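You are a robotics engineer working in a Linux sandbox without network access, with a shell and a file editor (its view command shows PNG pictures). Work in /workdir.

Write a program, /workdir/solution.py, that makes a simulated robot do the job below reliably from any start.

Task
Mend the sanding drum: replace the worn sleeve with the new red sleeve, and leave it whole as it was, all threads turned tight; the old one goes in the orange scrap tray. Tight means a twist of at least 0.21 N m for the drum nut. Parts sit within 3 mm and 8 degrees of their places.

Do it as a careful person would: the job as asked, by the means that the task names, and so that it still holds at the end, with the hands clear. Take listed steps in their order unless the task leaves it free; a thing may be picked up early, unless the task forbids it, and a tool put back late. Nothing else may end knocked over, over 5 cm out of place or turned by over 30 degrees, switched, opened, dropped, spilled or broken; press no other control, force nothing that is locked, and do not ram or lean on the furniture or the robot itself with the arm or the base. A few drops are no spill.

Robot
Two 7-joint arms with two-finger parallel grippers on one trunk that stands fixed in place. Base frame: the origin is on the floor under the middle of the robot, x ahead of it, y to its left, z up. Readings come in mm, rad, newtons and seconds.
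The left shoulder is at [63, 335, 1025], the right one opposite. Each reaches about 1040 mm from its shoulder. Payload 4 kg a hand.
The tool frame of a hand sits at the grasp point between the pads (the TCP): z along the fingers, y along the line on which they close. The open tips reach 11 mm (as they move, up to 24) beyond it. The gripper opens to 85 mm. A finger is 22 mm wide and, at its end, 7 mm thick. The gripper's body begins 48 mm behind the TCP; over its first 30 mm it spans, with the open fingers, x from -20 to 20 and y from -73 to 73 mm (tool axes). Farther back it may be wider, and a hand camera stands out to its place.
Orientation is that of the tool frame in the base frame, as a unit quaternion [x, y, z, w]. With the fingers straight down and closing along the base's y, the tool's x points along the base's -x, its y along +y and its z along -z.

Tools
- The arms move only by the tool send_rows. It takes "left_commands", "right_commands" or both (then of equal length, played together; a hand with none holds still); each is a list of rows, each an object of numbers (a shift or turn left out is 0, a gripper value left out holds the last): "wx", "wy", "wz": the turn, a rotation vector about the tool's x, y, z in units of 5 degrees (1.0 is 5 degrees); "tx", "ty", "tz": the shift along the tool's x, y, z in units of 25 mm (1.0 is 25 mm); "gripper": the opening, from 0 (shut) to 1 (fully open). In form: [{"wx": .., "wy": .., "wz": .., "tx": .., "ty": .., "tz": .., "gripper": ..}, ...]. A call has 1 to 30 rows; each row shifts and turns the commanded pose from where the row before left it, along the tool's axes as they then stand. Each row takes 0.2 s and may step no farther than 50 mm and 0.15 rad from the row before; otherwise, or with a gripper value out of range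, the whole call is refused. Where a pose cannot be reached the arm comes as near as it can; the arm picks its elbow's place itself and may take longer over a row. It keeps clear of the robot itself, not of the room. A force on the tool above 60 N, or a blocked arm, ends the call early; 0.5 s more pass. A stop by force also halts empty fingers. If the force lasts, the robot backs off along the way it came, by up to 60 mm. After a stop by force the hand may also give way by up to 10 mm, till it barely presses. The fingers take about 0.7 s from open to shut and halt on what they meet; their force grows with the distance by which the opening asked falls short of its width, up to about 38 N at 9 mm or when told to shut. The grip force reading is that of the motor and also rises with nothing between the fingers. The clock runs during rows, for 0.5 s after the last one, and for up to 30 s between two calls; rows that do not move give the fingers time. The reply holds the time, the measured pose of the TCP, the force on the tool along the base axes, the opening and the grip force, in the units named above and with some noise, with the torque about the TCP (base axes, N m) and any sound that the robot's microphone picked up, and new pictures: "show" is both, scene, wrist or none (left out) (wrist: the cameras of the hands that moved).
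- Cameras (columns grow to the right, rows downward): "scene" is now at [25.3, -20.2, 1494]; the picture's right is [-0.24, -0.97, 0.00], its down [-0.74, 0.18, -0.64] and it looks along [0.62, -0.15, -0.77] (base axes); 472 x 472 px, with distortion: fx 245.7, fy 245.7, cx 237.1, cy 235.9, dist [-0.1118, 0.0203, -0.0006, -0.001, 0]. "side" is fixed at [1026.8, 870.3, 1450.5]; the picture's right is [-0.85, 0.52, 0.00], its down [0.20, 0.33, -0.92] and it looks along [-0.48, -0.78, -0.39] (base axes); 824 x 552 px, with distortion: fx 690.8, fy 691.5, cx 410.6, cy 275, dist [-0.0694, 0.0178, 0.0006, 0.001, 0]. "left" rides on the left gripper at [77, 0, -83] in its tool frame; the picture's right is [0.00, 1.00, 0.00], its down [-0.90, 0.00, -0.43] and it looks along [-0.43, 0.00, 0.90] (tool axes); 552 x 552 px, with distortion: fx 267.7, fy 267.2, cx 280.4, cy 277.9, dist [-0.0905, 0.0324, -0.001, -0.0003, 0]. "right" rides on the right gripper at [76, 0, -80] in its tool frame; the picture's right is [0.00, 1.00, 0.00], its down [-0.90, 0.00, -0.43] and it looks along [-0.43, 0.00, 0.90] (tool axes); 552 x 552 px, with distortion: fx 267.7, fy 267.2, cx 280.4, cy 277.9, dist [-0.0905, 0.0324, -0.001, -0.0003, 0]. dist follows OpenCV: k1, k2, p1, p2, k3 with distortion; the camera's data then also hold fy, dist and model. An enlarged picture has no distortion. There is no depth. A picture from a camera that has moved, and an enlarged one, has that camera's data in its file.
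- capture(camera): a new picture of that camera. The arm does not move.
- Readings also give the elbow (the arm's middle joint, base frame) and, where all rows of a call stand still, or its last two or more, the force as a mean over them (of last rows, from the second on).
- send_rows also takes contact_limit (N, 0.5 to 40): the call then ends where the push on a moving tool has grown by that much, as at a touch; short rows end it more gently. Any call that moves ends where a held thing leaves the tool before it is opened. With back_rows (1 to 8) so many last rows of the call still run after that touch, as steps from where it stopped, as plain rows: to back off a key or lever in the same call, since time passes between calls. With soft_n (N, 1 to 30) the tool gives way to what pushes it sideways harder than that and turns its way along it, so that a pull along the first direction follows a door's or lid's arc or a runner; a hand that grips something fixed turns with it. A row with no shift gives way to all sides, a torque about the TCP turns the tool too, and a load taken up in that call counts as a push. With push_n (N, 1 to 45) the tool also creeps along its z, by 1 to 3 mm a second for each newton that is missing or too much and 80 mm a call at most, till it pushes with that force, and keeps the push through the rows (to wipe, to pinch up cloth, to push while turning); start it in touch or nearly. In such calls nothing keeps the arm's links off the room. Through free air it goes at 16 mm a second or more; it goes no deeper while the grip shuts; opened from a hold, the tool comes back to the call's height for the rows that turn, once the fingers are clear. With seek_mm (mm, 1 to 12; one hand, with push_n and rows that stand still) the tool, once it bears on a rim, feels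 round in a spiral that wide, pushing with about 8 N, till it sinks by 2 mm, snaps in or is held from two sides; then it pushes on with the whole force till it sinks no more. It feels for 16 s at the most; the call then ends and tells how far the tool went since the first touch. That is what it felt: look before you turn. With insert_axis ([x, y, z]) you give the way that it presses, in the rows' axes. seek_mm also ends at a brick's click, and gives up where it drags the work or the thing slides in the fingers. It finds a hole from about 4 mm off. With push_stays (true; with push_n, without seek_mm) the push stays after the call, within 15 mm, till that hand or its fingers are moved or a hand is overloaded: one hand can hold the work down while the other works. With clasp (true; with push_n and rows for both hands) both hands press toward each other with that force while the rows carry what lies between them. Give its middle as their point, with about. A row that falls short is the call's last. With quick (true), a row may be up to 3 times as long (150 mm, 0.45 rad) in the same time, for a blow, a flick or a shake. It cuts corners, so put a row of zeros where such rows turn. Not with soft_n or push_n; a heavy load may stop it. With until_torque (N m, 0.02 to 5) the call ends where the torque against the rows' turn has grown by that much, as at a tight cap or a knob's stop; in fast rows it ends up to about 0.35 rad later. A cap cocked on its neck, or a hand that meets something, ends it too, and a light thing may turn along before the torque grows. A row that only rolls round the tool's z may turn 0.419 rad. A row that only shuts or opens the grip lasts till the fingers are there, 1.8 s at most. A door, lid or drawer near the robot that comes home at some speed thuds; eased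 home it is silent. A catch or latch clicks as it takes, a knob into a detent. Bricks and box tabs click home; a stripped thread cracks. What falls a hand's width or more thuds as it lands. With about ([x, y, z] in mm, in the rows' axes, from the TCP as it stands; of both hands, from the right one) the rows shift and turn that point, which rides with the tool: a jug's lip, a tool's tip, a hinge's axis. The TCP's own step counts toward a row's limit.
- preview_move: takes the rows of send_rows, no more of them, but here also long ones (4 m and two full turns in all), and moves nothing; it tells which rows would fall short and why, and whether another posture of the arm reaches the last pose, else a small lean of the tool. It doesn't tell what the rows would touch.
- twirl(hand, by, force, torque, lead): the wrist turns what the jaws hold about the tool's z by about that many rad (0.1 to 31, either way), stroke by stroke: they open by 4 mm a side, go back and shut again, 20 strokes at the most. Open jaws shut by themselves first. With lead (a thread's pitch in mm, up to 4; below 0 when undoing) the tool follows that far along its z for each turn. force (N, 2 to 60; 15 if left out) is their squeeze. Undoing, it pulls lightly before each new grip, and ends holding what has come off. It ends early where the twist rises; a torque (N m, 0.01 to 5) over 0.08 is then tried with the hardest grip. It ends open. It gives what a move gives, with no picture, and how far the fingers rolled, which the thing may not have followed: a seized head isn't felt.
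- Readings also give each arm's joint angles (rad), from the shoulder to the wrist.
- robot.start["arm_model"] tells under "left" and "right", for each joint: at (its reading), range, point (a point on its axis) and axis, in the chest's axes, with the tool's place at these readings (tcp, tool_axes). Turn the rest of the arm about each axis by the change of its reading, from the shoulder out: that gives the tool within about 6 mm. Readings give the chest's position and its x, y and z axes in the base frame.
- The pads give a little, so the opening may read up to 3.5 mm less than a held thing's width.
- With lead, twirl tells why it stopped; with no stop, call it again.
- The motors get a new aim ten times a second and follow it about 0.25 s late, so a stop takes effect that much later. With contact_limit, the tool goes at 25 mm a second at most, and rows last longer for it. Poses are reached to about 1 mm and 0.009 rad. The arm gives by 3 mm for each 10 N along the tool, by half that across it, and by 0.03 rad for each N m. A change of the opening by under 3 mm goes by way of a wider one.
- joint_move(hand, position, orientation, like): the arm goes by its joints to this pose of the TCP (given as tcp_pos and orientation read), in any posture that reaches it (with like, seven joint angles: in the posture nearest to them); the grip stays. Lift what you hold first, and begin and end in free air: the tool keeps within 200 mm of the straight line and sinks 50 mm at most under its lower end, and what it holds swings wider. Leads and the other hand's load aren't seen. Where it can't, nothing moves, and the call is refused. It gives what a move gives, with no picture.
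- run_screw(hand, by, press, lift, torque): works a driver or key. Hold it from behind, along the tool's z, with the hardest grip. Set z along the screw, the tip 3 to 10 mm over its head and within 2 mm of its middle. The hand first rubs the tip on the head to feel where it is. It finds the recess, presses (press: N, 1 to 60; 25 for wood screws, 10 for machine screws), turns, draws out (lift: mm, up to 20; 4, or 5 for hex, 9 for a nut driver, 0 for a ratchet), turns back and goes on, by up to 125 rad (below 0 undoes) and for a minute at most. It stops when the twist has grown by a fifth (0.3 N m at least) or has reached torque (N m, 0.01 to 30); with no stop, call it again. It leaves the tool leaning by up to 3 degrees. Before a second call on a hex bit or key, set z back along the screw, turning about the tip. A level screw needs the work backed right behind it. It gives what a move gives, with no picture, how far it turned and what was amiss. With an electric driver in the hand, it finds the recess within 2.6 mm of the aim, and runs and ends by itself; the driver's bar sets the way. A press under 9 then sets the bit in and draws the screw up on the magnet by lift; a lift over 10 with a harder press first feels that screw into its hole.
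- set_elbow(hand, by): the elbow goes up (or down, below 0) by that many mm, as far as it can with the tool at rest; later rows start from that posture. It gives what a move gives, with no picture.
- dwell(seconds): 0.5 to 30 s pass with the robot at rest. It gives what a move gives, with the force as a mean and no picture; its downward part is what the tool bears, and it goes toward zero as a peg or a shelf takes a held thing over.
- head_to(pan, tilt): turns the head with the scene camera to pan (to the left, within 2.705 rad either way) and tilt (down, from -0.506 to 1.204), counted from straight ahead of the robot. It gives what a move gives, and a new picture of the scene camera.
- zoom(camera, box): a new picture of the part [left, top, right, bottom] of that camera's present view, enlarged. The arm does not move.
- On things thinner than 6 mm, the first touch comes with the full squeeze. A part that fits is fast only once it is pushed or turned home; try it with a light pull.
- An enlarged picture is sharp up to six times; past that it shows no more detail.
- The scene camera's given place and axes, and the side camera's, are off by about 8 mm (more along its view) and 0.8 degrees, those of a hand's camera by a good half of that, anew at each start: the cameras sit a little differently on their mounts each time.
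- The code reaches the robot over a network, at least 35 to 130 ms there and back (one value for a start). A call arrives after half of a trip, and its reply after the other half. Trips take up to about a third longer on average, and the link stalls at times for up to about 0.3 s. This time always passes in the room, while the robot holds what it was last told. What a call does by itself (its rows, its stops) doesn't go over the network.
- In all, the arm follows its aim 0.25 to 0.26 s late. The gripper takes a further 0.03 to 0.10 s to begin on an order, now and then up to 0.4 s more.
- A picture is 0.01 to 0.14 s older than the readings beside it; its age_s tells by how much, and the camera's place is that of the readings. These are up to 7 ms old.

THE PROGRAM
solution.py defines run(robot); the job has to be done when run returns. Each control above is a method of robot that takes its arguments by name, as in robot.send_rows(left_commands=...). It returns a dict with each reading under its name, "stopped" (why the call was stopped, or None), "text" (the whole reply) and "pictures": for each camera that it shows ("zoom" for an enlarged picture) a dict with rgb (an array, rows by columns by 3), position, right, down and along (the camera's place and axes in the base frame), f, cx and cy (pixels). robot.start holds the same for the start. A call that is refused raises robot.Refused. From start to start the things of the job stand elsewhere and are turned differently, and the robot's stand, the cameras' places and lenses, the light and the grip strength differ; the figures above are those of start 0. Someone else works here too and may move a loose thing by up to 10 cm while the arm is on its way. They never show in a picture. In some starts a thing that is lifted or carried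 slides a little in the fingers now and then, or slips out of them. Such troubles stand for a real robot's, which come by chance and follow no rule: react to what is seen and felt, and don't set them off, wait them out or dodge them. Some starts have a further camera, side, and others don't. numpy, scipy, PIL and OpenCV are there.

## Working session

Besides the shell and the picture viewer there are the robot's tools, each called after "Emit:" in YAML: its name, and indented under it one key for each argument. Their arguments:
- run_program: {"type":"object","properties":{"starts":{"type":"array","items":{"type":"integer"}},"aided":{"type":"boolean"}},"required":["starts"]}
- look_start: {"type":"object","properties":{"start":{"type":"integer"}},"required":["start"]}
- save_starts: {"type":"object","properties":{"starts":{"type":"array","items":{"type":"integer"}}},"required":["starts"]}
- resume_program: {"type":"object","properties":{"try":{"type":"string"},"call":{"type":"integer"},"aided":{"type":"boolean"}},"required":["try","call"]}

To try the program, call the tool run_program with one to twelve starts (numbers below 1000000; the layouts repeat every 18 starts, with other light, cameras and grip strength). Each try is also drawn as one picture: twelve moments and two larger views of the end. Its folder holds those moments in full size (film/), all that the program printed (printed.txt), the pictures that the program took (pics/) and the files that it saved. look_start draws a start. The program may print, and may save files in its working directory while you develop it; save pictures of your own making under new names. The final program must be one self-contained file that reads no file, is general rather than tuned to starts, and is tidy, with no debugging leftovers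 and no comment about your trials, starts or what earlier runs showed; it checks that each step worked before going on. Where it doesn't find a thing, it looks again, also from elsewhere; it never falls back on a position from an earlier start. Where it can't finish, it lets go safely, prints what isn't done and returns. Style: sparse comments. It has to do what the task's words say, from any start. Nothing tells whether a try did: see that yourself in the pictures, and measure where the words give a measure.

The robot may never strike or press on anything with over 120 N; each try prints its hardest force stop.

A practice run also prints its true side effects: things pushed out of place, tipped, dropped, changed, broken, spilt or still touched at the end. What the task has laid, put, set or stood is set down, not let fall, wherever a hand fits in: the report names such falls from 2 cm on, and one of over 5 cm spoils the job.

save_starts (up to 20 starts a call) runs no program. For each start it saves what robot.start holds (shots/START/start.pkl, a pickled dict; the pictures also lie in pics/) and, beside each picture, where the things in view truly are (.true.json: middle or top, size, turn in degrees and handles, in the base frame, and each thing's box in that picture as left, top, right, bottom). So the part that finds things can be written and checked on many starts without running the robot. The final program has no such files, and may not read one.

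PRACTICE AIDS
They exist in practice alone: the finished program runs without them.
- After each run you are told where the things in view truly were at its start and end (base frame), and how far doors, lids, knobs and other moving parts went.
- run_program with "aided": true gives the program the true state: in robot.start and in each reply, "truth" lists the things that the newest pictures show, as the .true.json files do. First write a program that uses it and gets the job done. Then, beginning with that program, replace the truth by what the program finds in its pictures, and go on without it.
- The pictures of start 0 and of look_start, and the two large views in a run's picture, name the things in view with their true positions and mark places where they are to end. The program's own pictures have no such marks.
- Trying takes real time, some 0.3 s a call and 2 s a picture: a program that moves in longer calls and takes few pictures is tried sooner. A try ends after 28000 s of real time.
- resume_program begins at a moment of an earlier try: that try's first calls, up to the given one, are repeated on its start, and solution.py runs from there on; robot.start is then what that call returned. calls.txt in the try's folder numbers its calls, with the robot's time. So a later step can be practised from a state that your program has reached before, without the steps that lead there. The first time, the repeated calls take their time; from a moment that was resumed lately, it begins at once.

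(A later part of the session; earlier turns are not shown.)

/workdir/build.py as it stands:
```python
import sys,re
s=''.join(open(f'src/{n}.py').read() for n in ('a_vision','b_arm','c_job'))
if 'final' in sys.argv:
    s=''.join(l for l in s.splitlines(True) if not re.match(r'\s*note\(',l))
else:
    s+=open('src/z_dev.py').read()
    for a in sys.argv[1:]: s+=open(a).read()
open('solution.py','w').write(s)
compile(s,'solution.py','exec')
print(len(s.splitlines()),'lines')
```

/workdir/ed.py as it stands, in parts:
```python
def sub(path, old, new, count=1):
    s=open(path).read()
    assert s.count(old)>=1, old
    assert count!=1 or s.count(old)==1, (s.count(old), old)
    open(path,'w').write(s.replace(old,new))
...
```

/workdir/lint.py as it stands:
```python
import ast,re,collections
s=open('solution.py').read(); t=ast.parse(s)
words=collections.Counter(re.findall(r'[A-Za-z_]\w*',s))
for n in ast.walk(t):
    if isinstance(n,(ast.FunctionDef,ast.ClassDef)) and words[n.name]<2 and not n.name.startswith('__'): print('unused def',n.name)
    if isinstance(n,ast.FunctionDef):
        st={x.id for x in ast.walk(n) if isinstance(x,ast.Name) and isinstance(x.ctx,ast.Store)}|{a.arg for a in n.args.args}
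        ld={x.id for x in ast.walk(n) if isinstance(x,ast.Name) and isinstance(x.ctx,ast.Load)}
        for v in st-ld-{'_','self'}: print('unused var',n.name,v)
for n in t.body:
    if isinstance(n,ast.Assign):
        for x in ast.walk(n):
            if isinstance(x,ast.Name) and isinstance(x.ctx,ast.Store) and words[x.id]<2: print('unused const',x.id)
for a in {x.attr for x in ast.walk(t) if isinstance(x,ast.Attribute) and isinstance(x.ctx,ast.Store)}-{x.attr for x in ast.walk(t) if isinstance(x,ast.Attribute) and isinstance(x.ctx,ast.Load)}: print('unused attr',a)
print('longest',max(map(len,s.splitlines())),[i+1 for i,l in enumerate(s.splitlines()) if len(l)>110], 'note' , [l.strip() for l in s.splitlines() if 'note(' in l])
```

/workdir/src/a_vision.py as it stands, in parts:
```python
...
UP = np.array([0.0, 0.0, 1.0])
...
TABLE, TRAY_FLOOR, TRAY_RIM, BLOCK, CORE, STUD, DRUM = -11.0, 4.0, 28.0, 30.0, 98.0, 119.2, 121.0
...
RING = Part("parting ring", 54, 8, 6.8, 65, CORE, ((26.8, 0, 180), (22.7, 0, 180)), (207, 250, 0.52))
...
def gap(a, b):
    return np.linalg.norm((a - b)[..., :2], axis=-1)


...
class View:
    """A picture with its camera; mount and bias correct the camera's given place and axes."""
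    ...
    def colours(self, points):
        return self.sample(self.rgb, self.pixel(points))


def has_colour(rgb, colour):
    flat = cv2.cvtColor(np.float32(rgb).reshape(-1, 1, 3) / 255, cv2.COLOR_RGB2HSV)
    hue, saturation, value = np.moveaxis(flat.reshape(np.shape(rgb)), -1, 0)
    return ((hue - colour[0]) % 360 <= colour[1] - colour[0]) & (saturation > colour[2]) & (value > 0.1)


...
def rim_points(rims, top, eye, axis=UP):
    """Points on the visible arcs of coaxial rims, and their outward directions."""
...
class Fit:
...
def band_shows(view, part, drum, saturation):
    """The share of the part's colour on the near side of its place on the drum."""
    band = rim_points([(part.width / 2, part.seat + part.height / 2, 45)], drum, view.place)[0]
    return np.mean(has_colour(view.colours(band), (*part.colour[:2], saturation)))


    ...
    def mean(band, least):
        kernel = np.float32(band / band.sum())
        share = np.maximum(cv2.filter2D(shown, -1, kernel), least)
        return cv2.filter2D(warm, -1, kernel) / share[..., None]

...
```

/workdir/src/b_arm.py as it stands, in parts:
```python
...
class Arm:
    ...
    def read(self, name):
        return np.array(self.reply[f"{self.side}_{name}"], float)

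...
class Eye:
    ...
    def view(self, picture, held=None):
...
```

```bash
cd /workdir && sed -n 900,1390p solution.py
```

```text
    def poses(self, part, views, centres, step):
        """The likeliest poses in which the part could have come to rest: score, top and axis."""
        def allowed(places, axes):
            foot, away = places[:, 2] - part.drop(axes) - self.level(0), gap(places, self.drum)
            rests = (foot > TABLE - 4) & (foot < 8 + BLOCK * axes[:, 2] ** 4) & (away > 40)
            rests |= (foot > self.stack_height() - 4) & (away < 35)
            for other, top in self.loose.items():
                if other is not part:
                    rests &= np.linalg.norm(places - top + UP * other.height / 2, axis=1) > 7
            return rests

        for score, centre, axis in spot_poses(views, part, centres, step, allowed):
            faces = [(view, axis * np.sign((view.place - centre) @ axis)) for view in views]
            if any(looks_like(view, part, centre + way * part.height / 2, way) for view, way in faces):
                yield score, centre + axis * part.height / 2, axis

    def search_askew(self, part):
        """Places where the part may lie tilted."""
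        views = list(islice(self.outlooks(self.drum - [40, 0, 0]), len(SWINGS)))
        centres = np.r_[scatter(self.drum + [-30, 0, 20], [190, 190, 24], 600000),
                        scatter(self.drum + UP * 90, [35, 35, 45], 40000)]
        found = islice(self.poses(part, views, centres, 1.5), 4)
        return [top - axis * part.height / 2 for score, top, axis in found if score > 0.25]

    def sight_askew(self, part, guess):
        """The part's top and axis, if it lies near guess in whatever way."""
        views = []
        for yaw in sorted(self.yaws_near(swing, guess)[0] for swing in SWINGS):
            self.travel(guess, yaw, self.height_over(guess))
            views.append(self.eye.close(guess, 60))
        score, *pose = next(self.poses(part, views, scatter(guess, 16, 40000), 0.6), [0])
        return pose if score > 0.38 else None

    def sight_on_arbor(self, part, foot, half):
        return self.sight_part(part, self.drum + UP * (foot + part.height), half, [foot])

    def find_on_arbor(self, part):
        """Tell whether the part sits on the arbor or lies on top of it."""
        if part is NUT:
            looks = (NUT, NUT.seat + THREAD, 2), (NUT, NUT.seat, 22)
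        elif part is PLATE:
            looks = [(PLATE, PLATE.seat, 2)] if self.sight_on_arbor(YELLOW, YELLOW.seat, 2) is None else []
        else:
            looks = (on_arbor(part), part.seat, 2), (part, CORE, 20)
        for look, foot, half in looks:
            top = self.sight_on_arbor(look, foot, half)
            if top is None:
                continue
            if gap(top, self.drum) < 4 and foot != CORE:
                self.stack.append(part)
                self.nut_rise = foot - part.seat
            else:
                self.loose[part] = top
            return True
        return False

    def on_the_arbor(self, part):
        for swing in SWINGS[:2]:
            self.travel(self.drum, self.yaws_near(self.work_yaw + swing, self.drum)[0], width=85)
            self.arm.send([{}] * 6)
            if self.find_on_arbor(part):
                return True
        return False

    def find_lost(self):
        """Look for the part that has got away, on the arbor first. If it lies askew, lay it flat."""
        part = self.lost
        flat = self.on_the_arbor(part) or self.search(part)
        if part not in self.stack:
            for guess in [self.loose[part] - UP * part.height / 2] if flat else self.search_askew(part):
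                pose = self.sight_askew(part, guess)
                if pose and not (flat and pose[1][2] > 0.993 and abs(pose[0][2] - self.loose[part][2]) < 4):
                    self.grasp(part, *pose, self.hover(part, *pose))
                    self.park(part)
                    break
        if part not in self.stack and part not in self.loose:
            raise Trouble(f"the {part.name} was not found")
        self.lost = None

    def see_tray(self, view):
        around = self.drum if self.tray is None else self.tray[0]
        score, *tray = spot_tray(view, at(around, self.level(TRAY_RIM)), 200)
        if score > GOOD:
            self.tray, self.block_turn = tray, board_turn(view, self.drum)
        return score > GOOD

    def find_tray(self):
        if not any(map(self.see_tray, self.outlooks(self.drum if self.tray is None else self.tray[0]))):
            raise Trouble("the scrap tray was not found")

    def free_spot(self, view, part):
        """A bare place on the board that spares room for more parts, with the hand's yaw there."""
        grid, bare = bare_board(view, self.drum)
        for other, top in self.loose.items():
            if other is not part:
                bare = np.minimum(bare, gap(grid, top) - other.width / 2)
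        usable = (bare > part.width / 2 + 4) & (self.arm.stretch(grid + UP * 50) < -5)
        cells = 3 * np.argwhere(usable[::3, ::3])
        if not len(cells):
            return None
        spots = grid[tuple(cells.T)]
        yaws = self.yaws_near(self.work_yaw, self.drum)[:19]
        places = grip_place(part, spots + UP * part.height, UP, hand_axes(0))
        rooms = np.array([self.room(part, places, hand_axes(yaw, self.righting(yaw))) for yaw in yaws])
        merit = 2.5 * np.minimum(rooms, 14) - 3 * np.abs(yaws - yaws[0])[:, None]
        for row, yaw in zip(merit, yaws):
            jaw = np.round(hand_axes(yaw)[:2, 1] * (part.width / 2 + 12) / 2).astype(int)
            row += 0.5 * np.min([bare[tuple(np.clip(cells + k * jaw, 0, len(bare) - 1).T)].clip(0, 14)
                                 for k in (-1, 1)], 0)
        merit += 0.5 * np.minimum(bare[tuple(cells.T)], part.width / 2 + 14)
        wide = spots[(rooms.max(0) > 4) & (bare[tuple(cells.T)] > RING.width / 2 + 4)]
        if len(wide):
            merit += 40 * np.mean(np.linalg.norm(spots[:, None] - wide, axis=-1) > part.width / 2 + 50, axis=1)
        if RED in self.loose and part is not RED:
            merit -= 0.4 * np.maximum(90 - gap(spots, self.loose[RED]), 0)
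        merit[rooms < 3] = -np.inf
        which, where = np.unravel_index(merit.argmax(), merit.shape)
        return (spots[where], yaws[which]) if np.isfinite(merit.max()) else None

    def find_spot(self, part):
        for view in self.outlooks(self.drum - [20, 0, 0]):
            free = self.free_spot(view, part)
            if free is not None:
                return free
        raise Trouble(f"no place was found for the {part.name}")

    # Handling

    def grip_place(self, part, top, axis=UP):
        return grip_place(part, top, axis, hand_axes(self.arm.yaw, self.arm.lean))

    def close_on(self, part, top, axis=UP):
        """Go down around the part with open fingers and shut them."""
        arm = self.arm
        goal = self.grip_place(part, top, axis)
        above = goal + UP * (part.depth + 4 + 30 * np.hypot(axis[0], axis[1]))
        if any(self.feel(arm.aim + point - arm.place, 5, 5) for point in (above, goal)):
            self.bumps.append((top, arm.axes[:, 1]))
            raise Trouble(f"the fingers met something beside the {part.name}")
        arm.home_in(goal, 1.0, 1, contact_limit=5)
        arm.fingers(0)
        if not arm.holds(part):
            arm.fingers(part.width + 14)
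            self.bumps.append((top, arm.axes[:, 1]))
            raise Trouble(f"the {part.name} was not gripped")

    def take_hold(self, part, top, axis=UP):
        arm = self.arm
        self.held, self.lost = part, None
        self.loose.pop(part, None)
        if part in self.stack:
            self.stack.remove(part)
        self.grip_centre = (top - axis * part.height / 2 - arm.place) @ arm.axes * [1, 0, 1]
        self.grip_axis = unit(axis @ arm.axes * [1, 0, 1]) * -np.sign(axis @ arm.axes[:, 2])

    def let_go(self):
        part, self.held = self.held, None
        self.arm.fingers(part.width + 14)

    def hover(self, part, top, axis=UP):
        """Stand over the part, turned for the grip; gives the lean that the grip needs."""
        yaw, lean = self.best_grip(part, top, axis)
        self.travel(top, yaw, self.height_over(top), width=part.width + 14)
        return lean

    def grasp(self, part, top, axis, lean):
        arm = self.arm
        if lean.any():
            self.move(arm.aim, lean=arm.lean + lean, rest=1)
        self.close_on(part, top, axis)
        self.take_hold(part, top, axis)
        if self.feel(arm.aim + UP * (50 if lean.any() else 12), 5, 10):
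            self.let_go()
            self.lost = part
            raise Trouble(f"the {part.name} is wedged")

    def pick(self, part):
        for _ in range(2):
            known = self.loose[part]
            lean = self.hover(part, known)
            top = self.follow(part, 20)
            if gap(top, known) < 5:
                break
        if not lean.any():
            self.lower(at(top, max(self.level(CLEAR), top[2] + 12) + tip_reach(part.width)), rest=1)
            top = self.follow(part, 8)
        self.grasp(part, top, UP, lean)

    def pull_off(self, part):
        """Draw the topmost part off the arbor."""
        self.find_arbor(0)
        top = self.drum + UP * (part.seat + part.height)
        self.arm.fingers(part.width + 14)
        self.lower(top + UP * (tip_reach(part.width) + 12), rest=1)
        self.close_on(part, top)
        self.take_hold(part, top)
        if not self.lift_off():
            raise Trouble(f"the {part.name} sticks on the arbor")

    def lift_off(self):
        """Lift the held part clear of its bore; if it sticks or the arbor comes along, put it back."""
        part, start = self.held, self.arm.aim
        if not self.feel(start + UP * (part.entry + 3 - part.seat), 4, 6) and self.arm.load() < HEAVY:
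            return True
        self.feel(start, 4, 6)
        self.let_go()
        self.stack.append(part)
        return False

    def fetch(self, part):
        if part in self.loose:
            self.pick(part)
        elif part in self.stack:
            self.unscrew() if part is NUT else self.pull_off(part)

    def set_down(self, spot, yaw):
        """Stand the held part on spot, by touch, since it may have slid in the fingers."""
        part, arm = self.held, self.arm
        self.travel(spot, yaw)
        top = spot + UP * part.height
        lean = arm.lean_to_reach(top + UP * 10)
        if arm.stretch(top + UP * 10, self.righting(yaw)) < 0:
            lean = self.righting(yaw)
        axes = hand_axes(yaw, lean)
        goal = spot + UP * part.drop(axes @ self.grip_axis) - axes @ self.grip_centre
        self.lower(goal + UP * (CLEAR + 6), lean=lean)
        if self.feel(goal + UP * (part.depth + 2), 5, 4):
            raise Trouble(f"the place for the {part.name} is not free")
        if not self.feel(goal - UP * (part.height + 5), 1.2):
            raise Trouble(f"the {part.name} found nothing to stand on")
        self.let_go()
        self.loose[part], self.yaws[part] = top, yaw
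        self.move(at(arm.aim, goal[2] + CLEAR + 6), lean=lean, rest=1)
        self.follow(part, 22)

    def slide_on(self):
        """Lower the held part onto the arbor till it sits; tells how far off the expected height."""
        part, arm, level = self.held, self.arm, np.zeros(3)
        self.find_arbor(38)
        if np.hypot(*self.grip_axis[:2]) < 0.06:
            foot = hand_axes(arm.yaw) @ self.grip_centre - UP * part.height / 2
            seat = self.level(part.seat + THREAD * (part is NUT)) - foot[2]
            # The jaws centre the part, so its place is in doubt only along the tool's x.
            for aside in (0, 1.5, -1.5, 3, -3):
                mouth = self.drum + UP * part.entry - foot + hand_axes(arm.yaw)[:, 0] * aside
                self.move(at(mouth if aside == 0 else arm.aim, max(arm.aim[2], mouth[2] + 14)))
                self.move(mouth + UP * 14, lean=level, step=10, rest=1)
                self.feel(arm.aim + mouth + UP * 3 - arm.place, 3)
                if self.sink(mouth, seat):
                    return arm.place[2] - seat
        self.park(part)
        raise Trouble(f"the {part.name} does not go onto the arbor as it is held")

    def sink(self, mouth, seat):
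        arm = self.arm
        error = (mouth - arm.place) * [1, 1, 0]
        for limit in (3, 4, 6):
            for z, step in ((mouth[2] - 3, 1.2), (seat + 5, 4), (seat - 22, 1.2)):
                if arm.aim[2] > z + 0.5:
                    met, error = self.feel(at(arm.aim + error, z), step, limit), 0
                    if met:
                        break
            if arm.place[2] < seat + 2.2:
                return True
        return self.held is not NUT and arm.place[2] < seat + 8

    # The nut

    def nut_top(self):
        return self.drum + UP * (DRUM + self.nut_rise)

    def nut_is_caught(self):
        """Tell by a light pull whether the thread holds the nut."""
        arm = self.arm
        before = arm.place[2]
        arm.shift(UP * 2)
        caught = arm.load() > HEAVY or arm.place[2] - before < 0.6
        arm.shift(-UP * 2)
        return caught

    def regrip_nut(self, yaw):
        arm = self.arm
        arm.fingers(NUT.width + 9)
        goal = self.grip_place(NUT, self.nut_top())
        arm.roll(yaw, goal[2] - arm.place[2])
        arm.home_in(goal, 1.0, 1)
        arm.fingers(0)
        if not arm.holds(NUT):
            arm.fingers(NUT.width + 14)
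            self.lost = self.stack.pop()
            raise Trouble("the nut is no longer on the arbor")

    def stroke(self, yaw, torque, pivot=np.zeros(3)):
        """Turn the gripped nut to yaw along its thread; tells whether the twist stopped it."""
        arm, before = self.arm, self.arm.yaw
        stopped = arm.roll(yaw, PITCH * (yaw - before) / (2 * np.pi), pivot, until_torque=torque)
        self.nut_rise = float(np.clip(self.nut_rise + PITCH * (arm.yaw - before) / (2 * np.pi), 0, THREAD))
        return stopped is not None

    def unscrew(self):
        arm = self.arm
        self.tight = False
        self.find_arbor(0, arm.yaw)
        low, high = arm.yaw_range(0.2)
        arm.roll(low)
        self.move(self.nut_top() + UP * (tip_reach(NUT.width) + 12), width=NUT.width + 14, rest=2)
        self.close_on(NUT, self.nut_top())
        for _ in range(14):
            self.stroke(high, 0.4)
            if self.nut_rise >= THREAD and not self.nut_is_caught():
                self.take_hold(NUT, self.nut_top())
                if self.lift_off():
                    return
            self.regrip_nut(low)
        arm.fingers(NUT.width + 14)
        raise Trouble("the nut does not come off")

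    def start_nut(self):
        """Set the nut on the stud and give it its first turn."""
        arm = self.arm
        self.fetch(NUT)
        off = self.slide_on()
        low, high = arm.yaw_range(0.2)
        pivot = arm.axes.T @ (self.drum - arm.place) * [1, 1, 0]
        pivot, self.nut_rise = pivot * (np.linalg.norm(pivot) > 1.2), THREAD
        arm.shift(-UP * 0.5)
        arm.roll(high, 0, pivot, until_torque=0.2)
        self.stroke(low, 0.14, pivot)
        self.check_grip()
        if not self.nut_is_caught():
            self.nut_rise = THREAD
            if off < -1.5 and self.lift_off():
                self.park(NUT)
                raise Trouble("the nut has slid in the fingers and missed the thread")
        self.held, self.stack = None, list(WHOLE)

    def run_down(self):
        """Turn the nut down the thread to the plate."""
        low, high = self.arm.yaw_range(0.2)
        for _ in range(14):
            self.regrip_nut(high)
            if self.stroke(low, 0.14) and self.nut_rise < 1.3 * PITCH:
                self.nut_rise = 0.0
                return
            if self.nut_rise > THREAD - 1.5 * PITCH and not self.nut_is_caught():
                self.nut_rise = THREAD
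        self.arm.fingers(NUT.width + 14)
        raise Trouble("the nut does not run down to the plate")

    def twist_reaches(self, torque):
        arm = self.arm
        arm.fingers(NUT.width + 9)
        arm.roll(np.mean(arm.yaw_range(0)))
        arm.home_in(self.grip_place(NUT, self.nut_top()), 1.0, 1)
        arm.reply = self.robot.twirl(hand=arm.side, by=1.0, force=60, torque=torque, lead=PITCH)
        arm.take_over()
        return "torque asked" in (arm.reply["stopped"] or "")

    def tighten(self):
        """Turn till the twist is over the one asked, then a quick stroke more; long ones drag the board."""
        if not any(self.twist_reaches(1.3 * TIGHT) for _ in range(10)):
            raise Trouble("the nut does not get tight")
        self.regrip_nut(np.mean(self.arm.yaw_range(0)) + 0.9)
        self.arm.roll(self.arm.yaw - 1.8)
        self.arm.roll(self.arm.yaw + ARBOR_PLAY)
        self.arm.fingers(NUT.width + 14)
        self.tight = True

    # The steps

    def clear_other_hand(self):
        other = Arm(self.robot, "left")
        out = other.aim - other.shoulder
        swing = max(0.35 - np.arctan2(out[1], out[0]), 0)
        other.go(other.shoulder + turn(UP * swing) @ out, other.yaw + swing)
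        self.arm.reply = other.reply

    def survey(self):
        self.find_tray()
        if not self.search(RED):
            raise Trouble("the red sleeve was not found")

    def park(self, part):
        spot, yaw = self.find_spot(part)
        self.fetch(part)
        self.set_down(spot, yaw)

    def scrap(self):
        self.fetch(WORN)
        self.travel(self.tray[0] - hand_axes(self.arm.yaw)[:, 0] * 30)
        if not self.see_tray(self.eye.wide(WORN)):
            self.find_tray()
        spot = at(self.tray[0], self.level(TRAY_FLOOR))
        self.set_down(spot, self.best_grip(WORN, spot + UP * WORN.height, leans=0)[0])

    def put_on(self, part):
        if part in self.stack:
            return
        self.fetch(part)
        off = self.slide_on()
        self.let_go()
        if abs(off) < 2.2:
            self.stack.append(part)
        else:
            self.lost = part
            self.find_lost()
        if part not in self.stack:
            raise Trouble(f"the {part.name} does not sit on the arbor")

    def fasten(self):
        self.start_nut()
        self.run_down()
        self.tighten()

    def inspect(self):
        self.find_arbor(-40)
        view = self.eye.close(self.drum + UP * YELLOW.seat, 65)
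        fit = fit_rims(view, DRUM_TOP, self.drum + UP * DRUM)
        bands = [band_shows(view, part, self.drum, 0.15) for part in (RED, RING, YELLOW)]
        self.whole = fit.match > GOOD and min(bands) > 0.3
        if not self.whole:
            raise Trouble("the drum does not look whole")

    def check_scrap(self):
        self.find_tray()
        if WORN in self.loose and self.sight_part(WORN, self.loose[WORN], 12) is None:
            self.lost = WORN
            self.find_lost()
        if not self.scrapped():
            self.scrap()

    def scrapped(self):
        return WORN in self.loose and self.in_tray(self.loose[WORN])

    def persist(self, step, *parts, tries=6):
        for attempt in range(1, tries + 1):
            try:
                if self.arm.cramped():
                    self.unwind()
                if attempt > 1 and self.tray:
                    self.see_tray(next(self.outlooks(self.tray[0])))
                if self.lost:
                    self.find_lost()
                return step(*parts)
            except Trouble as trouble:
                if attempt == tries:
                    raise
                print(f"Trying again: {trouble}.")

    def mend(self):
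        self.clear_other_hand()
        self.unwind()
        self.persist(self.measure_drum, tries=3)
        self.persist(self.survey, tries=2)
        for part in WHOLE[:0:-1]:
            self.persist(self.park, part)
        self.persist(self.scrap)
        for part in WHOLE[:-1]:
            self.persist(self.put_on, part)
        self.persist(self.fasten)
        self.persist(self.check_scrap, tries=3)
        self.persist(self.inspect, tries=2)

    def withdraw(self):
        """Stand down whatever is still held, and take the hand away."""
        if self.held:
            try:
                self.park(self.held)
            except Trouble:
                if self.held:
                    self.feel(at(self.arm.aim, self.level(TABLE)), 4, 4)
                    self.let_go()
        if self.drum is not None:
            self.travel(self.arm.aim, height=CRUISE + 80)

    def undone(self):
        return [text for text, done in (
            ("the worn sleeve is not in the tray", self.scrapped()),
            ("the drum is not seen whole with the red sleeve", self.whole),
            ("the nut is not tightened", self.tight)) if not done]


def run(robot):
    job = Job(robot)
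    for step in (job.mend, job.withdraw):
        try:
            step()
        except (Trouble, robot.Refused) as trouble:
            print(f"Stopped: {trouble}.")
    undone = job.undone()
    print(f"Not done: {'; '.join(undone)}." if undone else "The drum is mended.")
```

```bash
cd /workdir && cat src/z_dev.py && cat seg.py && ls runs | tail -30 && grep -n "note(" src/c_job.py | head -60
```

```text
import pickle, time, os, traceback
np.set_printoptions(precision=2, suppress=True, linewidth=250)
_LOG = open("log.txt", "w")
_STATE = dict(t=0, n=0, truth={}, reply=None, pic=0)


def _fmt(v):
    if isinstance(v, (float, np.floating)):
        return f"{v:.3f}"
    if isinstance(v, tuple):
        return "(" + ", ".join(map(_fmt, v)) + ")"
    return str(v)


def note(*a):
    print(f"[{_STATE['n']} {_STATE['t']:.0f}s] >>", *map(_fmt, a), file=_LOG, flush=True)


class _Spy:
    def __init__(self, robot):
        self._r, self.start, self.Refused = robot, robot.start, robot.Refused
        _STATE["reply"] = robot.start

    def __getattr__(self, name):
        def call(**k):
            r = getattr(self._r, name)(**k)
            S = _STATE
            S["n"] += 1
            line = ""
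            if "right_tcp_pos" in r:
                S["t"], S["reply"] = r["time_s"], r
                rows = k.get("right_commands", [])
                opts = {a: b for a, b in k.items() if not a.endswith("commands")}
                sounds = [l for l in r["text"].split("\n") if "sound" in l.lower() or "heard" in l.lower()]
                line = f"{len(rows)}r {opts or ''} {r['right_tcp_pos']} F{r['right_ft_force']} M{r['right_moment']} w{r['right_width']} g{r['right_grip_force']} q7 {r['right_joint angles'][6]} {(r['stopped'] or '')[:90].replace('(right hand): the force on the tool changed by as much as was asked; the command','CONTACT')} {sounds or ''}"
            for cam, p in (r.get("pictures") or {}).items():
                S["pic"] += 1
                q = dict(p, rgb=None, png=cv2.imencode(".png", p["rgb"])[1])
                pickle.dump(dict(pic=q, reply={a: b for a, b in S["reply"].items() if a not in ("pictures", "arm_model")},
                                 truth=r.get("truth")), open(f"p{S['n']:04d}.pkl", "wb"))
                p["n"] = S["n"]
                for t in r.get("truth") or []:
                    v = (t.get("centre", t.get("top")), t.get("tilt"), t.get("yaw"))
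                    if S["truth"].get(t["name"]) != v:
                        S["truth"][t["name"]] = v
                        line += f" |{t['name']} {v[0]} t{v[1]} y{v[2]}"
            print(f"[{S['n']} {S['t']:.0f}s] {name} {line}", file=_LOG, flush=True)
            return r
        return call


_fit_rims = fit_rims


def fit_rims(view, rims, top, free=2, **k):
    jaws = None
    fit = _fit_rims(view, rims, top, free, **k)
    n = view.picture.get("n", 0)
    view.fits = getattr(view, "fits", []) + [(rims, fit, jaws)]
    img = np.ascontiguousarray(view.rgb[..., ::-1])
    img[(view.hidden > 0) & (np.indices(view.hidden.shape).sum(0) % 9 == 0)] = (255, 0, 255)
    for i, (r, f, j) in enumerate(view.fits):
        if i in (0, len(view.fits) - 1):
            for p in view.pixel(rim_points(r, f.top, view.place)[0]):
                cv2.circle(img, tuple(np.clip(p * 16, -1e6, 1e6).astype(int).tolist()), 16, (0, 0, 255) if i else (0, 255, 0), -1, cv2.LINE_AA, 4)
        cv2.putText(img, f"{n} {f.top} m{f.match:.2f}", (4, 40 + 20 * i), 0, 0.6, (0, 255, 255), 1)
    cv2.imwrite(f"f{n:04d}.jpg", img)
    pickle.dump(dict(place=view.place, axes=view.axes, hidden=np.packbits(view.hidden > 0), fits=[(r, f.top, UP, f.match, j) for r, f, j in view.fits]), open(f"f{n:04d}.pkl", "wb"))
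    return fit


_run = run


def run(robot):
    try:
        _run(_Spy(robot))
    except Exception:
        traceback.print_exc(file=_LOG)
        print(traceback.format_exc()[-600:])
    print("calls", _STATE["n"], "time", _STATE["t"])
    _LOG.flush()
import sys,re
run,a,b=sys.argv[1],int(sys.argv[2]),int(sys.argv[3]); skip=sys.argv[4] if len(sys.argv)>4 else 'zzzz'
for l in open(f'runs/{run}/log.txt'):
    m=re.match(r'\[(\d+) ',l)
    if m and a<=int(m[1])<=b and ('>>' in l or 'stopped' in l) and not re.search(skip,l):
        l=re.sub(r' M\[.*?\]','',l.rstrip()).replace('send_rows ','').replace("'contact_limit'",'cl').replace('(right hand)','').replace('np.float64','').replace('array','')
        print(re.sub(r' \d+s\]',']',l)[:150])
027_start209
027_start210
027_start215
027_start219
028_start223
028_start224
028_start225
028_start226
028_start227
028_start228
028_start229
028_start230
028_start231
028_start232
028_start233
028_start234
029_start220
029_start227
030_start235
030_start236
030_start237
030_start238
030_start239
030_start240
030_start241
030_start242
030_start243
030_start244
030_start245
030_start246
117:        note("best grip", part.name, best(found))
158:                    eye.note(view, top)
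167:            note("calibrated", top, misfit, eye.mount, eye.bias)
194:            note("arbor rough", fit.top, fit.match)
198:            note("arbor", fit.top, fit.match)
234:            note("sight", part.name, floor, fit.top, fit.match, off)
280:            note("pose", part.name, score, centre, axis)
343:        note("found", part.name, self.loose.get(part))
351:        note("tray", score, tray)
387:        note("spot", part.name, merit.max(), spots[where], yaws[which], rooms[which, where])
412:        note("grip", part.name, arm.place - goal, arm.read("width"), arm.read("ft_force"))
502:        note("set down", part.name, arm.place - goal)
521:                note("over", aside, arm.place - mouth)
536:            note("seated", self.held.name, arm.place - at(mouth, seat), arm.read("ft_force"))
552:        note("pull", arm.place[2] - before, arm.read("ft_force")[2])
563:        note("regrip", arm.place - goal, arm.read("ft_force"))
574:        note("stroke", (stopped or "")[:60], self.nut_rise, arm.read("ft_force"), arm.read("moment"))
634:        note("twirl", torque, arm.reply["stopped"], arm.reply.get("fingers rolled"))
643:        note("last stroke", self.arm.read("moment"))
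699:        note("inspect", fit.top - self.drum, fit.match, bands)
726:                note("TROUBLE", trouble)
```

```bash
cd /workdir && d=$(ls -d runs/030*238*) && ls $d | head -20; tail -40 $d/log.txt 2>/dev/null || find $d -name log.txt
```

```text
calls.txt
f0005.jpg
f0005.pkl
f0009.jpg
f0009.pkl
f0011.jpg
f0011.pkl
f0013.jpg
f0013.pkl
f0016.jpg
f0016.pkl
f0018.jpg
f0018.pkl
f0021.jpg
f0021.pkl
f0024.jpg
f0024.pkl
f0026.jpg
f0026.pkl
f0028.jpg
[352 697s] send_rows 3r  [654.5, -11.1, 944.1] F[0.2, 0.0, -0.5] M[-0.03, 0.02, -0.03] w38.8 g0.0 q7 -0.199  
[353 698s] send_rows 1r  [653.4, -11.2, 942.7] F[1.0, 0.0, -0.1] M[0.0, 0.0, 0.04] w38.8 g0.0 q7 -0.204  
[354 715s] twirl 0r {'hand': 'right', 'by': 1.0, 'force': 60, 'torque': 0.273, 'lead': 1.25} [653.3, -11.6, 941.8] F[-0.7, -0.1, -0.1] M[0.01, 0.03, -0.01] w44.8 g0.1 q7 -0.386  
[354 715s] >> twirl 0.273 None 0.995
[355 716s] send_rows 1r  [653.3, -11.6, 941.8] F[0.1, -0.7, -1.0] M[-0.04, 0.03, 0.0] w39.1 g0.1 q7 -0.386  
[356 716s] send_rows 1r  [653.2, -11.5, 942.5] F[0.5, -0.5, -0.5] M[0.03, -0.01, 0.0] w39.1 g0.0 q7 -0.065  
[357 717s] send_rows 1r  [654.6, -10.6, 942.9] F[0.9, 0.3, -0.2] M[0.02, 0.04, -0.01] w39.1 g0.0 q7 -0.063  
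[358 731s] twirl 0r {'hand': 'right', 'by': 1.0, 'force': 60, 'torque': 0.273, 'lead': 1.25} [654.3, -10.9, 942.7] F[-0.9, 0.2, -0.1] M[0.01, 0.01, -0.03] w45.3 g0.1 q7 -0.492 the twist at the wrist rose to the torque asked for 
[358 731s] >> twirl 0.273 the twist at the wrist rose to the torque asked for 0.192
[359 732s] send_rows 1r  [654.4, -10.9, 942.7] F[0.9, -0.3, -0.5] M[0.01, -0.02, 0.0] w38.9 g0.0 q7 -0.492  
[360 734s] send_rows 4r  [654.7, -10.8, 943.5] F[0.7, 0.1, -0.3] M[-0.04, -0.06, 0.0] w38.9 g0.0 q7 0.864  
[361 735s] send_rows 1r  [654.5, -11.1, 943.4] F[-0.9, -0.7, 0.4] M[0.01, 0.05, 0.05] w29.7 g35.5 q7 0.864  
[361 735s] >> regrip [ 0.55 -0.04  0.34] [-0.9 -0.7  0.4]
[362 737s] send_rows 5r  [654.2, -11.1, 942.4] F[1.5, 0.6, -1.3] M[-0.06, 0.02, 0.14] w29.7 g35.3 q7 -0.614  
[362 737s] >> last stroke [-0.06  0.02  0.14]
[363 738s] send_rows 1r  [654.0, -10.6, 943.6] F[0.8, -0.1, -1.2] M[-0.14, 0.1, 0.03] w29.7 g35.0 q7 -0.435  
[364 740s] send_rows 1r  [654.3, -11.2, 942.8] F[1.1, 0.8, -1.0] M[-0.04, -0.01, -0.01] w44.2 g0.1 q7 -0.433  
[365 741s] send_rows 2r  [654.4, -12.0, 980.2] F[-0.4, 0.1, -1.2] M[0.05, 0.04, 0.02] w44.2 g0.1 q7 -0.459  
[366 746s] send_rows 22r  [668.8, -133.7, 1056.0] F[-0.8, 0.6, 0.5] M[0.01, -0.04, -0.01] w44.2 g0.0 q7 2.566  
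[367 746s] capture 
[367 746s] >> tray 0.925 [array([ 745.97, -108.72,  837.95]), np.float64(0.7853981633974483)]
[368 746s] zoom 
[368 746s] >> sight worn sleeve 4.000 [ 750.36 -105.17  839.95] 0.997 1.846
[369 750s] send_rows 6r  [614.2, -0.4, 979.7] F[0.2, -0.2, -0.3] M[-0.01, 0.03, 0.0] w45.0 g0.1 q7 2.346  
[370 750s] zoom 
[370 750s] >> arbor rough [652.46 -11.28 929.15] 0.792
[370 750s] >> arbor [652.46 -11.28 929.15] 0.792
[371 750s] zoom 
[371 750s] >> inspect [  0.24   0.01 121.  ] 0.793 [np.float64(1.0), np.float64(0.0), np.float64(1.0)]
[371 750s] >> TROUBLE the drum does not look whole
[372 753s] send_rows 6r  [669.6, -134.1, 1057.2] F[0.2, 0.5, -0.2] M[-0.02, -0.02, -0.02] w44.3 g0.0 q7 2.569  
[373 753s] capture 
[373 753s] >> tray 0.923 [array([ 745.97, -106.72,  837.95]), np.float64(0.7853981633974483)]
[374 756s] send_rows 6r  [614.3, -1.7, 981.0] F[0.2, 0.8, 0.5] M[0.04, 0.02, -0.01] w44.3 g0.1 q7 2.349  
[375 756s] zoom 
[375 756s] >> arbor rough [653.3  -11.01 929.15] 0.809
[375 756s] >> arbor [653.3  -11.01 929.15] 0.809
[376 756s] zoom 
[376 756s] >> inspect [ -0.25   0.03 121.  ] 0.848 [np.float64(1.0), np.float64(1.0), np.float64(1.0)]
[377 758s] send_rows 4r  [614.3, -0.8, 1061.2] F[-0.7, -0.5, 1.0] M[0.02, -0.02, 0.04] w44.5 g0.0 q7 2.346  
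```

```bash
cd /workdir && python -c "
import cv2,numpy as np
a=[cv2.imread(f'runs/030_start238/f{n:04d}.jpg') for n in (371,376)]
print([x.shape for x in a])
cv2.imwrite('t.png',np.hstack(a))
"; grep -h ">> inspect" runs/030*/log.txt runs/028*/log.txt runs/025*/log.txt | sed 's/np.float64//g'
```

```text
[(552, 552, 3), (552, 552, 3)]
[331 711s] >> inspect [ -0.04   0.16 121.  ] 0.829 [(1.0), (1.0), (1.0)]
[323 655s] >> inspect [  0.19  -0.05 121.  ] 0.883 [(1.0), (1.0), (1.0)]
[351 695s] >> inspect [  0.37  -0.16 121.  ] 0.881 [(1.0), (0.9259259259259259), (1.0)]
[371 750s] >> inspect [  0.24   0.01 121.  ] 0.793 [(1.0), (0.0), (1.0)]
[376 756s] >> inspect [ -0.25   0.03 121.  ] 0.848 [(1.0), (1.0), (1.0)]
[322 624s] >> inspect [ -0.08   0.18 121.  ] 0.911 [(1.0), (1.0), (1.0)]
[322 625s] >> inspect [  0.22   0.1  121.  ] 0.839 [(1.0), (0.7777777777777778), (1.0)]
[371 722s] >> inspect [  0.17  -0.05 121.  ] 0.847 [(1.0), (0.8888888888888888), (1.0)]
[321 638s] >> inspect [  0.2   -0.07 121.  ] 0.944 [(1.0), (1.0), (1.0)]
[322 636s] >> inspect [  0.07   0.06 121.  ] 0.933 [(1.0), (1.0), (1.0)]
[347 712s] >> inspect [  0.01  -0.05 121.  ] 0.843 [(1.0), (1.0), (1.0)]
[328 646s] >> inspect [  0.16  -0.09 121.  ] 0.921 [(1.0), (1.0), (1.0)]
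[320 616s] >> inspect [  0.09  -0.16 121.  ] 0.900 [(1.0), (1.0), (1.0)]
[323 611s] >> inspect [  0.23   0.08 121.  ] 0.902 [(1.0), (1.0), (1.0)]
[311 594s] >> inspect [ -0.06  -0.06 121.  ] 0.950 [(1.0), (1.0), (1.0)]
[307 613s] >> inspect [  0.1    0.14 121.  ] 0.887 [(1.0), (1.0), (1.0)]
[308 611s] >> inspect [ -0.05  -0.12 121.  ] 0.963 [(1.0), (1.0), (1.0)]
[338 626s] >> inspect [  0.58   0.13 121.  ] 0.939 [(1.0), (1.0), (1.0)]
[311 591s] >> inspect [  0.22  -0.16 121.  ] 0.953 [(1.0), (1.0), (1.0)]
[312 583s] >> inspect [  0.22   0.11 121.  ] 0.932 [(1.0), (0.8518518518518519), (1.0)]
[312 585s] >> inspect [  0.3   0.3 121. ] 0.945 [(1.0), (1.0), (1.0)]
[370 660s] >> inspect [  0.32   0.24 121.  ] 0.947 [(1.0), (1.0), (1.0)]
[370 685s] >> inspect [  0.08  -0.09 121.  ] 0.936 [(1.0), (1.0), (1.0)]
[305 585s] >> inspect [  0.06  -0.05 121.  ] 0.900 [(1.0), (1.0), (1.0)]
[338 620s] >> inspect [  0.04  -0.02 121.  ] 0.881 [(1.0), (1.0), (1.0)]
[306 561s] >> inspect [  0.12  -0.08 121.  ] 0.916 [(1.0), (1.0), (1.0)]
[356 677s] >> inspect [  0.11   0.01 121.  ] 0.834 [(1.0), (1.0), (1.0)]
[334 624s] >> inspect [  0.23   0.16 121.  ] 0.798 [(1.0), (0.9629629629629629), (1.0)]
[337 642s] >> inspect [  0.1    0.19 121.  ] 0.902 [(1.0), (1.0), (1.0)]
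[374 731s] >> inspect [  0.14   0.12 121.  ] 0.867 [(1.0), (0.8888888888888888), (1.0)]
[317 645s] >> inspect [  0.1    0.14 121.  ] 0.913 [(1.0), (1.0), (1.0)]
[341 630s] >> inspect [ -0.2    0.19 121.  ] 0.915 [(1.0), (1.0), (1.0)]
[304 587s] >> inspect [  0.18   0.05 121.  ] 0.963 [(1.0), (1.0), (1.0)]
[312 615s] >> inspect [  0.17  -0.03 121.  ] 0.934 [(1.0), (1.0), (1.0)]
[334 615s] >> inspect [  0.14  -0.07 121.  ] 0.896 [(1.0), (0.9629629629629629), (1.0)]
[309 590s] >> inspect [  0.15  -0.07 121.  ] 0.919 [(1.0), (1.0), (1.0)]
```

View /workdir/t.png

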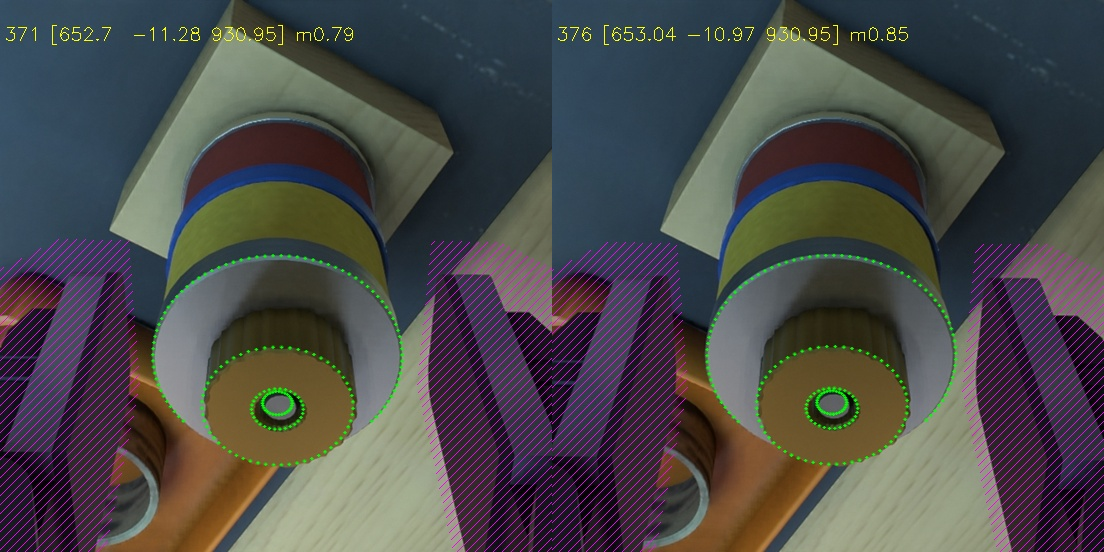

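```bash
cd /workdir && cat > t13.py <<'E'
import pickle,cv2,numpy as np,sys,glob,re
import importlib.util
exec(open('src/a_vision.py').read())
def load(run,n):
    p=pickle.load(open(f'{run}/p{n:04d}.pkl','rb'))['pic']; p['rgb']=cv2.imdecode(p['png'],1)
    f=pickle.load(open(f'{run}/f{n:04d}.pkl','rb'))
    v=View(p); v.place,v.axes=f['place'],f['axes']
    return v,f
np.set_printoptions(precision=2,suppress=True,linewidth=200)
for log in sorted(glob.glob('runs/0[23][0258]_*/log.txt')):
    run=log[:-8]
    if run[5:8] not in('030','028','025'): continue
    for l in open(log):
        m=re.match(r'\[(\d+) .*>> inspect \[\s*(\S+)\s+(\S+)\s+(\S+?)\s*\]',l)
        if not m: continue
        v,f=load(run,int(m[1]))
        top=f['fits'][-1][1]; drum=top-np.array([float(m[k]) for k in (2,3,4)])
        out=[]
        for d in (drum,top-UP*DRUM):
            row=[]
            for dz in (-6,-4,-2,0,2,4,6):
                band=rim_points([(RING.width/2,RING.seat+4+dz,45)],d,v.place)[0]
                row.append(np.mean(has_colour(v.colours(band),(*RING.colour[:2],0.15))))
            out.append(np.array(row))
        print(run[5:],m[1],*out)
E
python t13.py
```

```text
025_start211 338 [0. 0. 1. 1. 1. 1. 1.] [0. 0. 1. 1. 1. 1. 1.]
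025_start212 306 [0.  0.  0.7 1.  1.  1.  1. ] [0.   0.04 0.74 1.   1.   1.   1.  ]
025_start213 356 [0.   0.   0.15 1.   1.   1.   1.  ] [0.   0.   0.41 1.   1.   1.   1.  ]
025_start214 334 [0.   0.04 0.56 0.96 1.   1.   0.52] [0.   0.07 0.74 1.   1.   1.   0.37]
025_start215 337 [0.   0.15 0.74 1.   1.   1.   1.  ] [0.   0.15 0.85 1.   1.   1.   1.  ]
025_start216 374 [0.   0.   0.11 0.89 1.   1.   1.  ] [0.  0.  0.3 1.  1.  1.  1. ]
025_start217 317 [0.   0.22 1.   1.   1.   1.   1.  ] [0.   0.41 1.   1.   1.   1.   1.  ]
025_start218 341 [0.   0.   0.52 1.   1.   1.   1.  ] [0. 0. 0. 1. 1. 1. 1.]
025_start219 304 [0.   0.   0.85 1.   1.   1.   1.  ] [0. 0. 1. 1. 1. 1. 1.]
025_start220 312 [0.   0.   0.52 1.   1.   1.   1.  ] [0.   0.   0.78 1.   1.   1.   1.  ]
025_start221 334 [0.   0.   0.   0.96 1.   1.   1.  ] [0. 0. 0. 1. 1. 1. 1.]
025_start222 309 [0.   0.   0.63 1.   1.   1.   1.  ] [0.   0.   0.85 1.   1.   1.   1.  ]
028_start223 323 [0. 1. 1. 1. 1. 1. 1.] [0.   1.   1.   1.   1.   1.   0.52]
028_start224 311 [0. 0. 1. 1. 1. 1. 1.] [0. 0. 1. 1. 1. 1. 1.]
028_start225 307 [0.   0.   1.   1.   1.   1.   0.48] [0.  0.  1.  1.  1.  1.  0.3]
028_start226 308 [0.   0.   0.78 1.   1.   1.   1.  ] [0.   0.   0.78 1.   1.   1.   1.  ]
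028_start228 338 [0.   0.   0.59 1.   1.   1.   1.  ] [0.   0.11 1.   1.   1.   1.   1.  ]
028_start229 311 [0. 0. 1. 1. 1. 1. 1.] [0. 0. 1. 1. 1. 1. 1.]
028_start230 312 [0.   0.   0.3  0.85 1.   1.   1.  ] [0.   0.   0.52 0.93 1.   1.   1.  ]
028_start231 312 [0.   0.04 0.74 1.   1.   1.   1.  ] [0.   0.07 1.   1.   1.   1.   1.  ]
028_start232 370 [0.   0.26 0.78 1.   1.   1.   1.  ] [0.   0.44 1.   1.   1.   1.   1.  ]
028_start233 370 [0.  0.  0.7 1.  1.  1.  1. ] [0.   0.   0.96 1.   1.   1.   1.  ]
028_start234 305 [0. 0. 1. 1. 1. 1. 1.] [0. 0. 1. 1. 1. 1. 1.]
030_start235 331 [0.   0.15 0.74 1.   1.   1.   1.  ] [0.   0.26 0.78 1.   1.   1.   1.  ]
030_start236 323 [0.   0.   0.59 1.   1.   1.   1.  ] [0.  0.  0.7 1.  1.  1.  1. ]
030_start237 351 [0.   0.07 0.59 0.93 1.   1.   1.  ] [0.   0.26 0.78 1.   1.   1.   1.  ]
030_start238 371 [0. 0. 0. 0. 1. 1. 1.] [0.   0.   0.   0.85 1.   1.   1.  ]
030_start238 376 [0. 0. 0. 1. 1. 1. 1.] [0.   0.   0.   0.96 1.   1.   1.  ]
030_start239 322 [0.   0.   0.96 1.   1.   1.   1.  ] [0.   0.   0.81 1.   1.   1.   1.  ]
030_start240 322 [0.   0.   0.   0.81 1.   1.   1.  ] [0.   0.   0.   0.96 1.   1.   1.  ]
030_start241 371 [0.   0.15 0.56 0.85 1.   1.   1.  ] [0.   0.19 0.67 0.93 1.   1.   1.  ]
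030_start242 321 [0.11 0.63 1.   1.   1.   1.   1.  ] [0.19 0.74 1.   1.   1.   1.   1.  ]
030_start243 322 [0.   0.   0.67 1.   1.   1.   0.33] [0.   0.   0.7  1.   1.   1.   0.22]
030_start244 347 [0.   0.33 0.85 1.   1.   1.   1.  ] [0.   0.33 0.81 1.   1.   1.   1.  ]
030_start245 328 [0.   0.   0.59 1.   1.   1.   1.  ] [0.   0.   0.85 1.   1.   1.   1.  ]
030_start246 320 [0.   0.   0.37 1.   1.   1.   0.85] [0.   0.   0.56 1.   1.   1.   0.7 ]
```

```bash
cd /workdir && cat ed.py && cp src/a_vision.py /tmp/a_old.py && python - <<'E'
from ed import *
sub(A,'''    """The share of the part's colour on the near side of its place on the drum."""
    band = rim_points([(part.width / 2, part.seat + part.height / 2, 45)], drum, view.place)[0]''','''    """The share of the part's colour on the near side of its place on the drum, seen from above."""
    band = rim_points([(part.width / 2, part.seat + part.height / 2 + 2, 45)], drum, view.place)[0]''')
sub(C,'''            merit += 40 * np.mean(np.linalg.norm(spots[:, None] - wide, axis=-1) > part.width / 2 + 50, axis=1)''','''            merit += 40 * np.mean(gap(spots[:, None], wide) > part.width / 2 + 50, axis=1)''')
E
diff -r src keep/src_030
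cat > t14.py <<'E'
import pickle,cv2,numpy as np,glob,re
from multiprocessing import Pool
old,new={},{}
exec(open('/tmp/a_old.py').read(),old); exec(open('src/a_vision.py').read(),new)
def one(run):
    n=next(int(re.match(r'\[(\d+)',l)[1]) for l in open(run+'/log.txt') if '] capture' in l)
    p=pickle.load(open(f'{run}/p{n:04d}.pkl','rb'))['pic']; p['rgb']=cv2.imdecode(p['png'],1)
    a,b=[m['spot_drum'](m['View'](p)) for m in (old,new)]
    return run,a,b
runs=sorted(glob.glob('runs/030_*')+glob.glob('runs/028_*')+glob.glob('runs/025_*'))
with Pool(4) as P:
    for run,a,b in P.map(one,runs):
        print(run[5:], None if a is None else a.round(0), None if b is None else (b-a).round(0) if a is not None else b)
E
time python t14.py
```

```text
def sub(path, old, new, count=1):
    s=open(path).read()
    assert s.count(old)>=1, old
    assert count!=1 or s.count(old)==1, (s.count(old), old)
    open(path,'w').write(s.replace(old,new))
def cut(path, start, end, new=''):
    s=open(path).read()
    i=s.index(start); j=s.index(end,i)
    open(path,'w').write(s[:i]+new+s[j:])
A,B,C,Z=('src/a_vision.py','src/b_arm.py','src/c_job.py','src/z_dev.py')
diff -r src/a_vision.py keep/src_030/a_vision.py
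326,327c326,327
<     """The share of the part's colour on the near side of its place on the drum, seen from above."""
<     band = rim_points([(part.width / 2, part.seat + part.height / 2 + 2, 45)], drum, view.place)[0]
---
>     """The share of the part's colour on the near side of its place on the drum."""
>     band = rim_points([(part.width / 2, part.seat + part.height / 2, 45)], drum, view.place)[0]
diff -r src/c_job.py keep/src_030/c_job.py
382c382
<             merit += 40 * np.mean(gap(spots[:, None], wide) > part.width / 2 + 50, axis=1)
---
>             merit += 40 * np.mean(np.linalg.norm(spots[:, None] - wide, axis=-1) > part.width / 2 + 50, axis=1)
025_start211 None None
025_start212 [462.  33. 910.] [0. 0. 0.]
025_start213 [517. -86. 914.] [0. 0. 0.]
025_start214 None None
025_start215 [587.  -8. 919.] [-6. -2. 17.]
025_start216 [598.  -7. 905.] [-8. -2. 14.]
025_start217 [629. -45. 916.] [-19.  -0.  31.]
025_start218 [523.  65. 900.] [-5. -7. 14.]
025_start219 [ 548. -118.  920.] [-5.  3. 14.]
025_start220 [666. -11. 917.] [0. 0. 0.]
025_start221 [517. -82. 923.] [0. 0. 0.]
025_start222 None None
028_start223 None None
028_start224 [474. 104. 913.] [0. 0. 0.]
028_start225 [588. -79. 929.] [0. 0. 0.]
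028_start226 [587. -10. 918.] [0. 0. 0.]
028_start227 None None
028_start228 None None
028_start229 None None
028_start230 [457.  29. 916.] [0. 0. 0.]
028_start231 [507. -78. 939.] [0. 0. 0.]
028_start232 None None
028_start233 [586. -15. 935.] [0. 0. 0.]
028_start234 [591. -10. 922.] [-9. -2. 14.]
030_start235 [617. -48. 932.] [0. 0. 0.]
030_start236 [518.  66. 926.] [-4. -6. 11.]
030_start237 [ 550. -118.  915.] [-6.  3. 17.]
030_start238 [660.  -6. 922.] [0. 0. 0.]
030_start239 None None
030_start240 [556. -47. 916.] [0. 0. 0.]
030_start241 [452.  33. 925.] [0. 0. 0.]
030_start242 [478.  97. 926.] [0. 0. 0.]
030_start243 [584. -75. 923.] [0. 0. 0.]
030_start244 [587.  -9. 922.] [0. 0. 0.]
030_start245 None None
030_start246 [511. -81. 928.] [0. 0. 0.]
real	5m42.949s
user	9m51.141s
sys	1m7.732s
```

```bash
cd /workdir && python build.py final && python lint.py && mkdir -p keep/src_031 && cp src/* keep/src_031/ 2>/dev/null; cp solution.py keep/final_031.py; grep -n "open(\|pickle\|truth\|print(" solution.py
```

```text
1390 lines
unused var free_spot row
longest 108 [] note ['def note(self, view, point):', 'eye.note(view, top)']
1347:                print(f"Trying again: {trouble}.")
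1388:            print(f"Stopped: {trouble}.")
1390:    print(f"Not done: {'; '.join(undone)}." if undone else "The drum is mended.")
```

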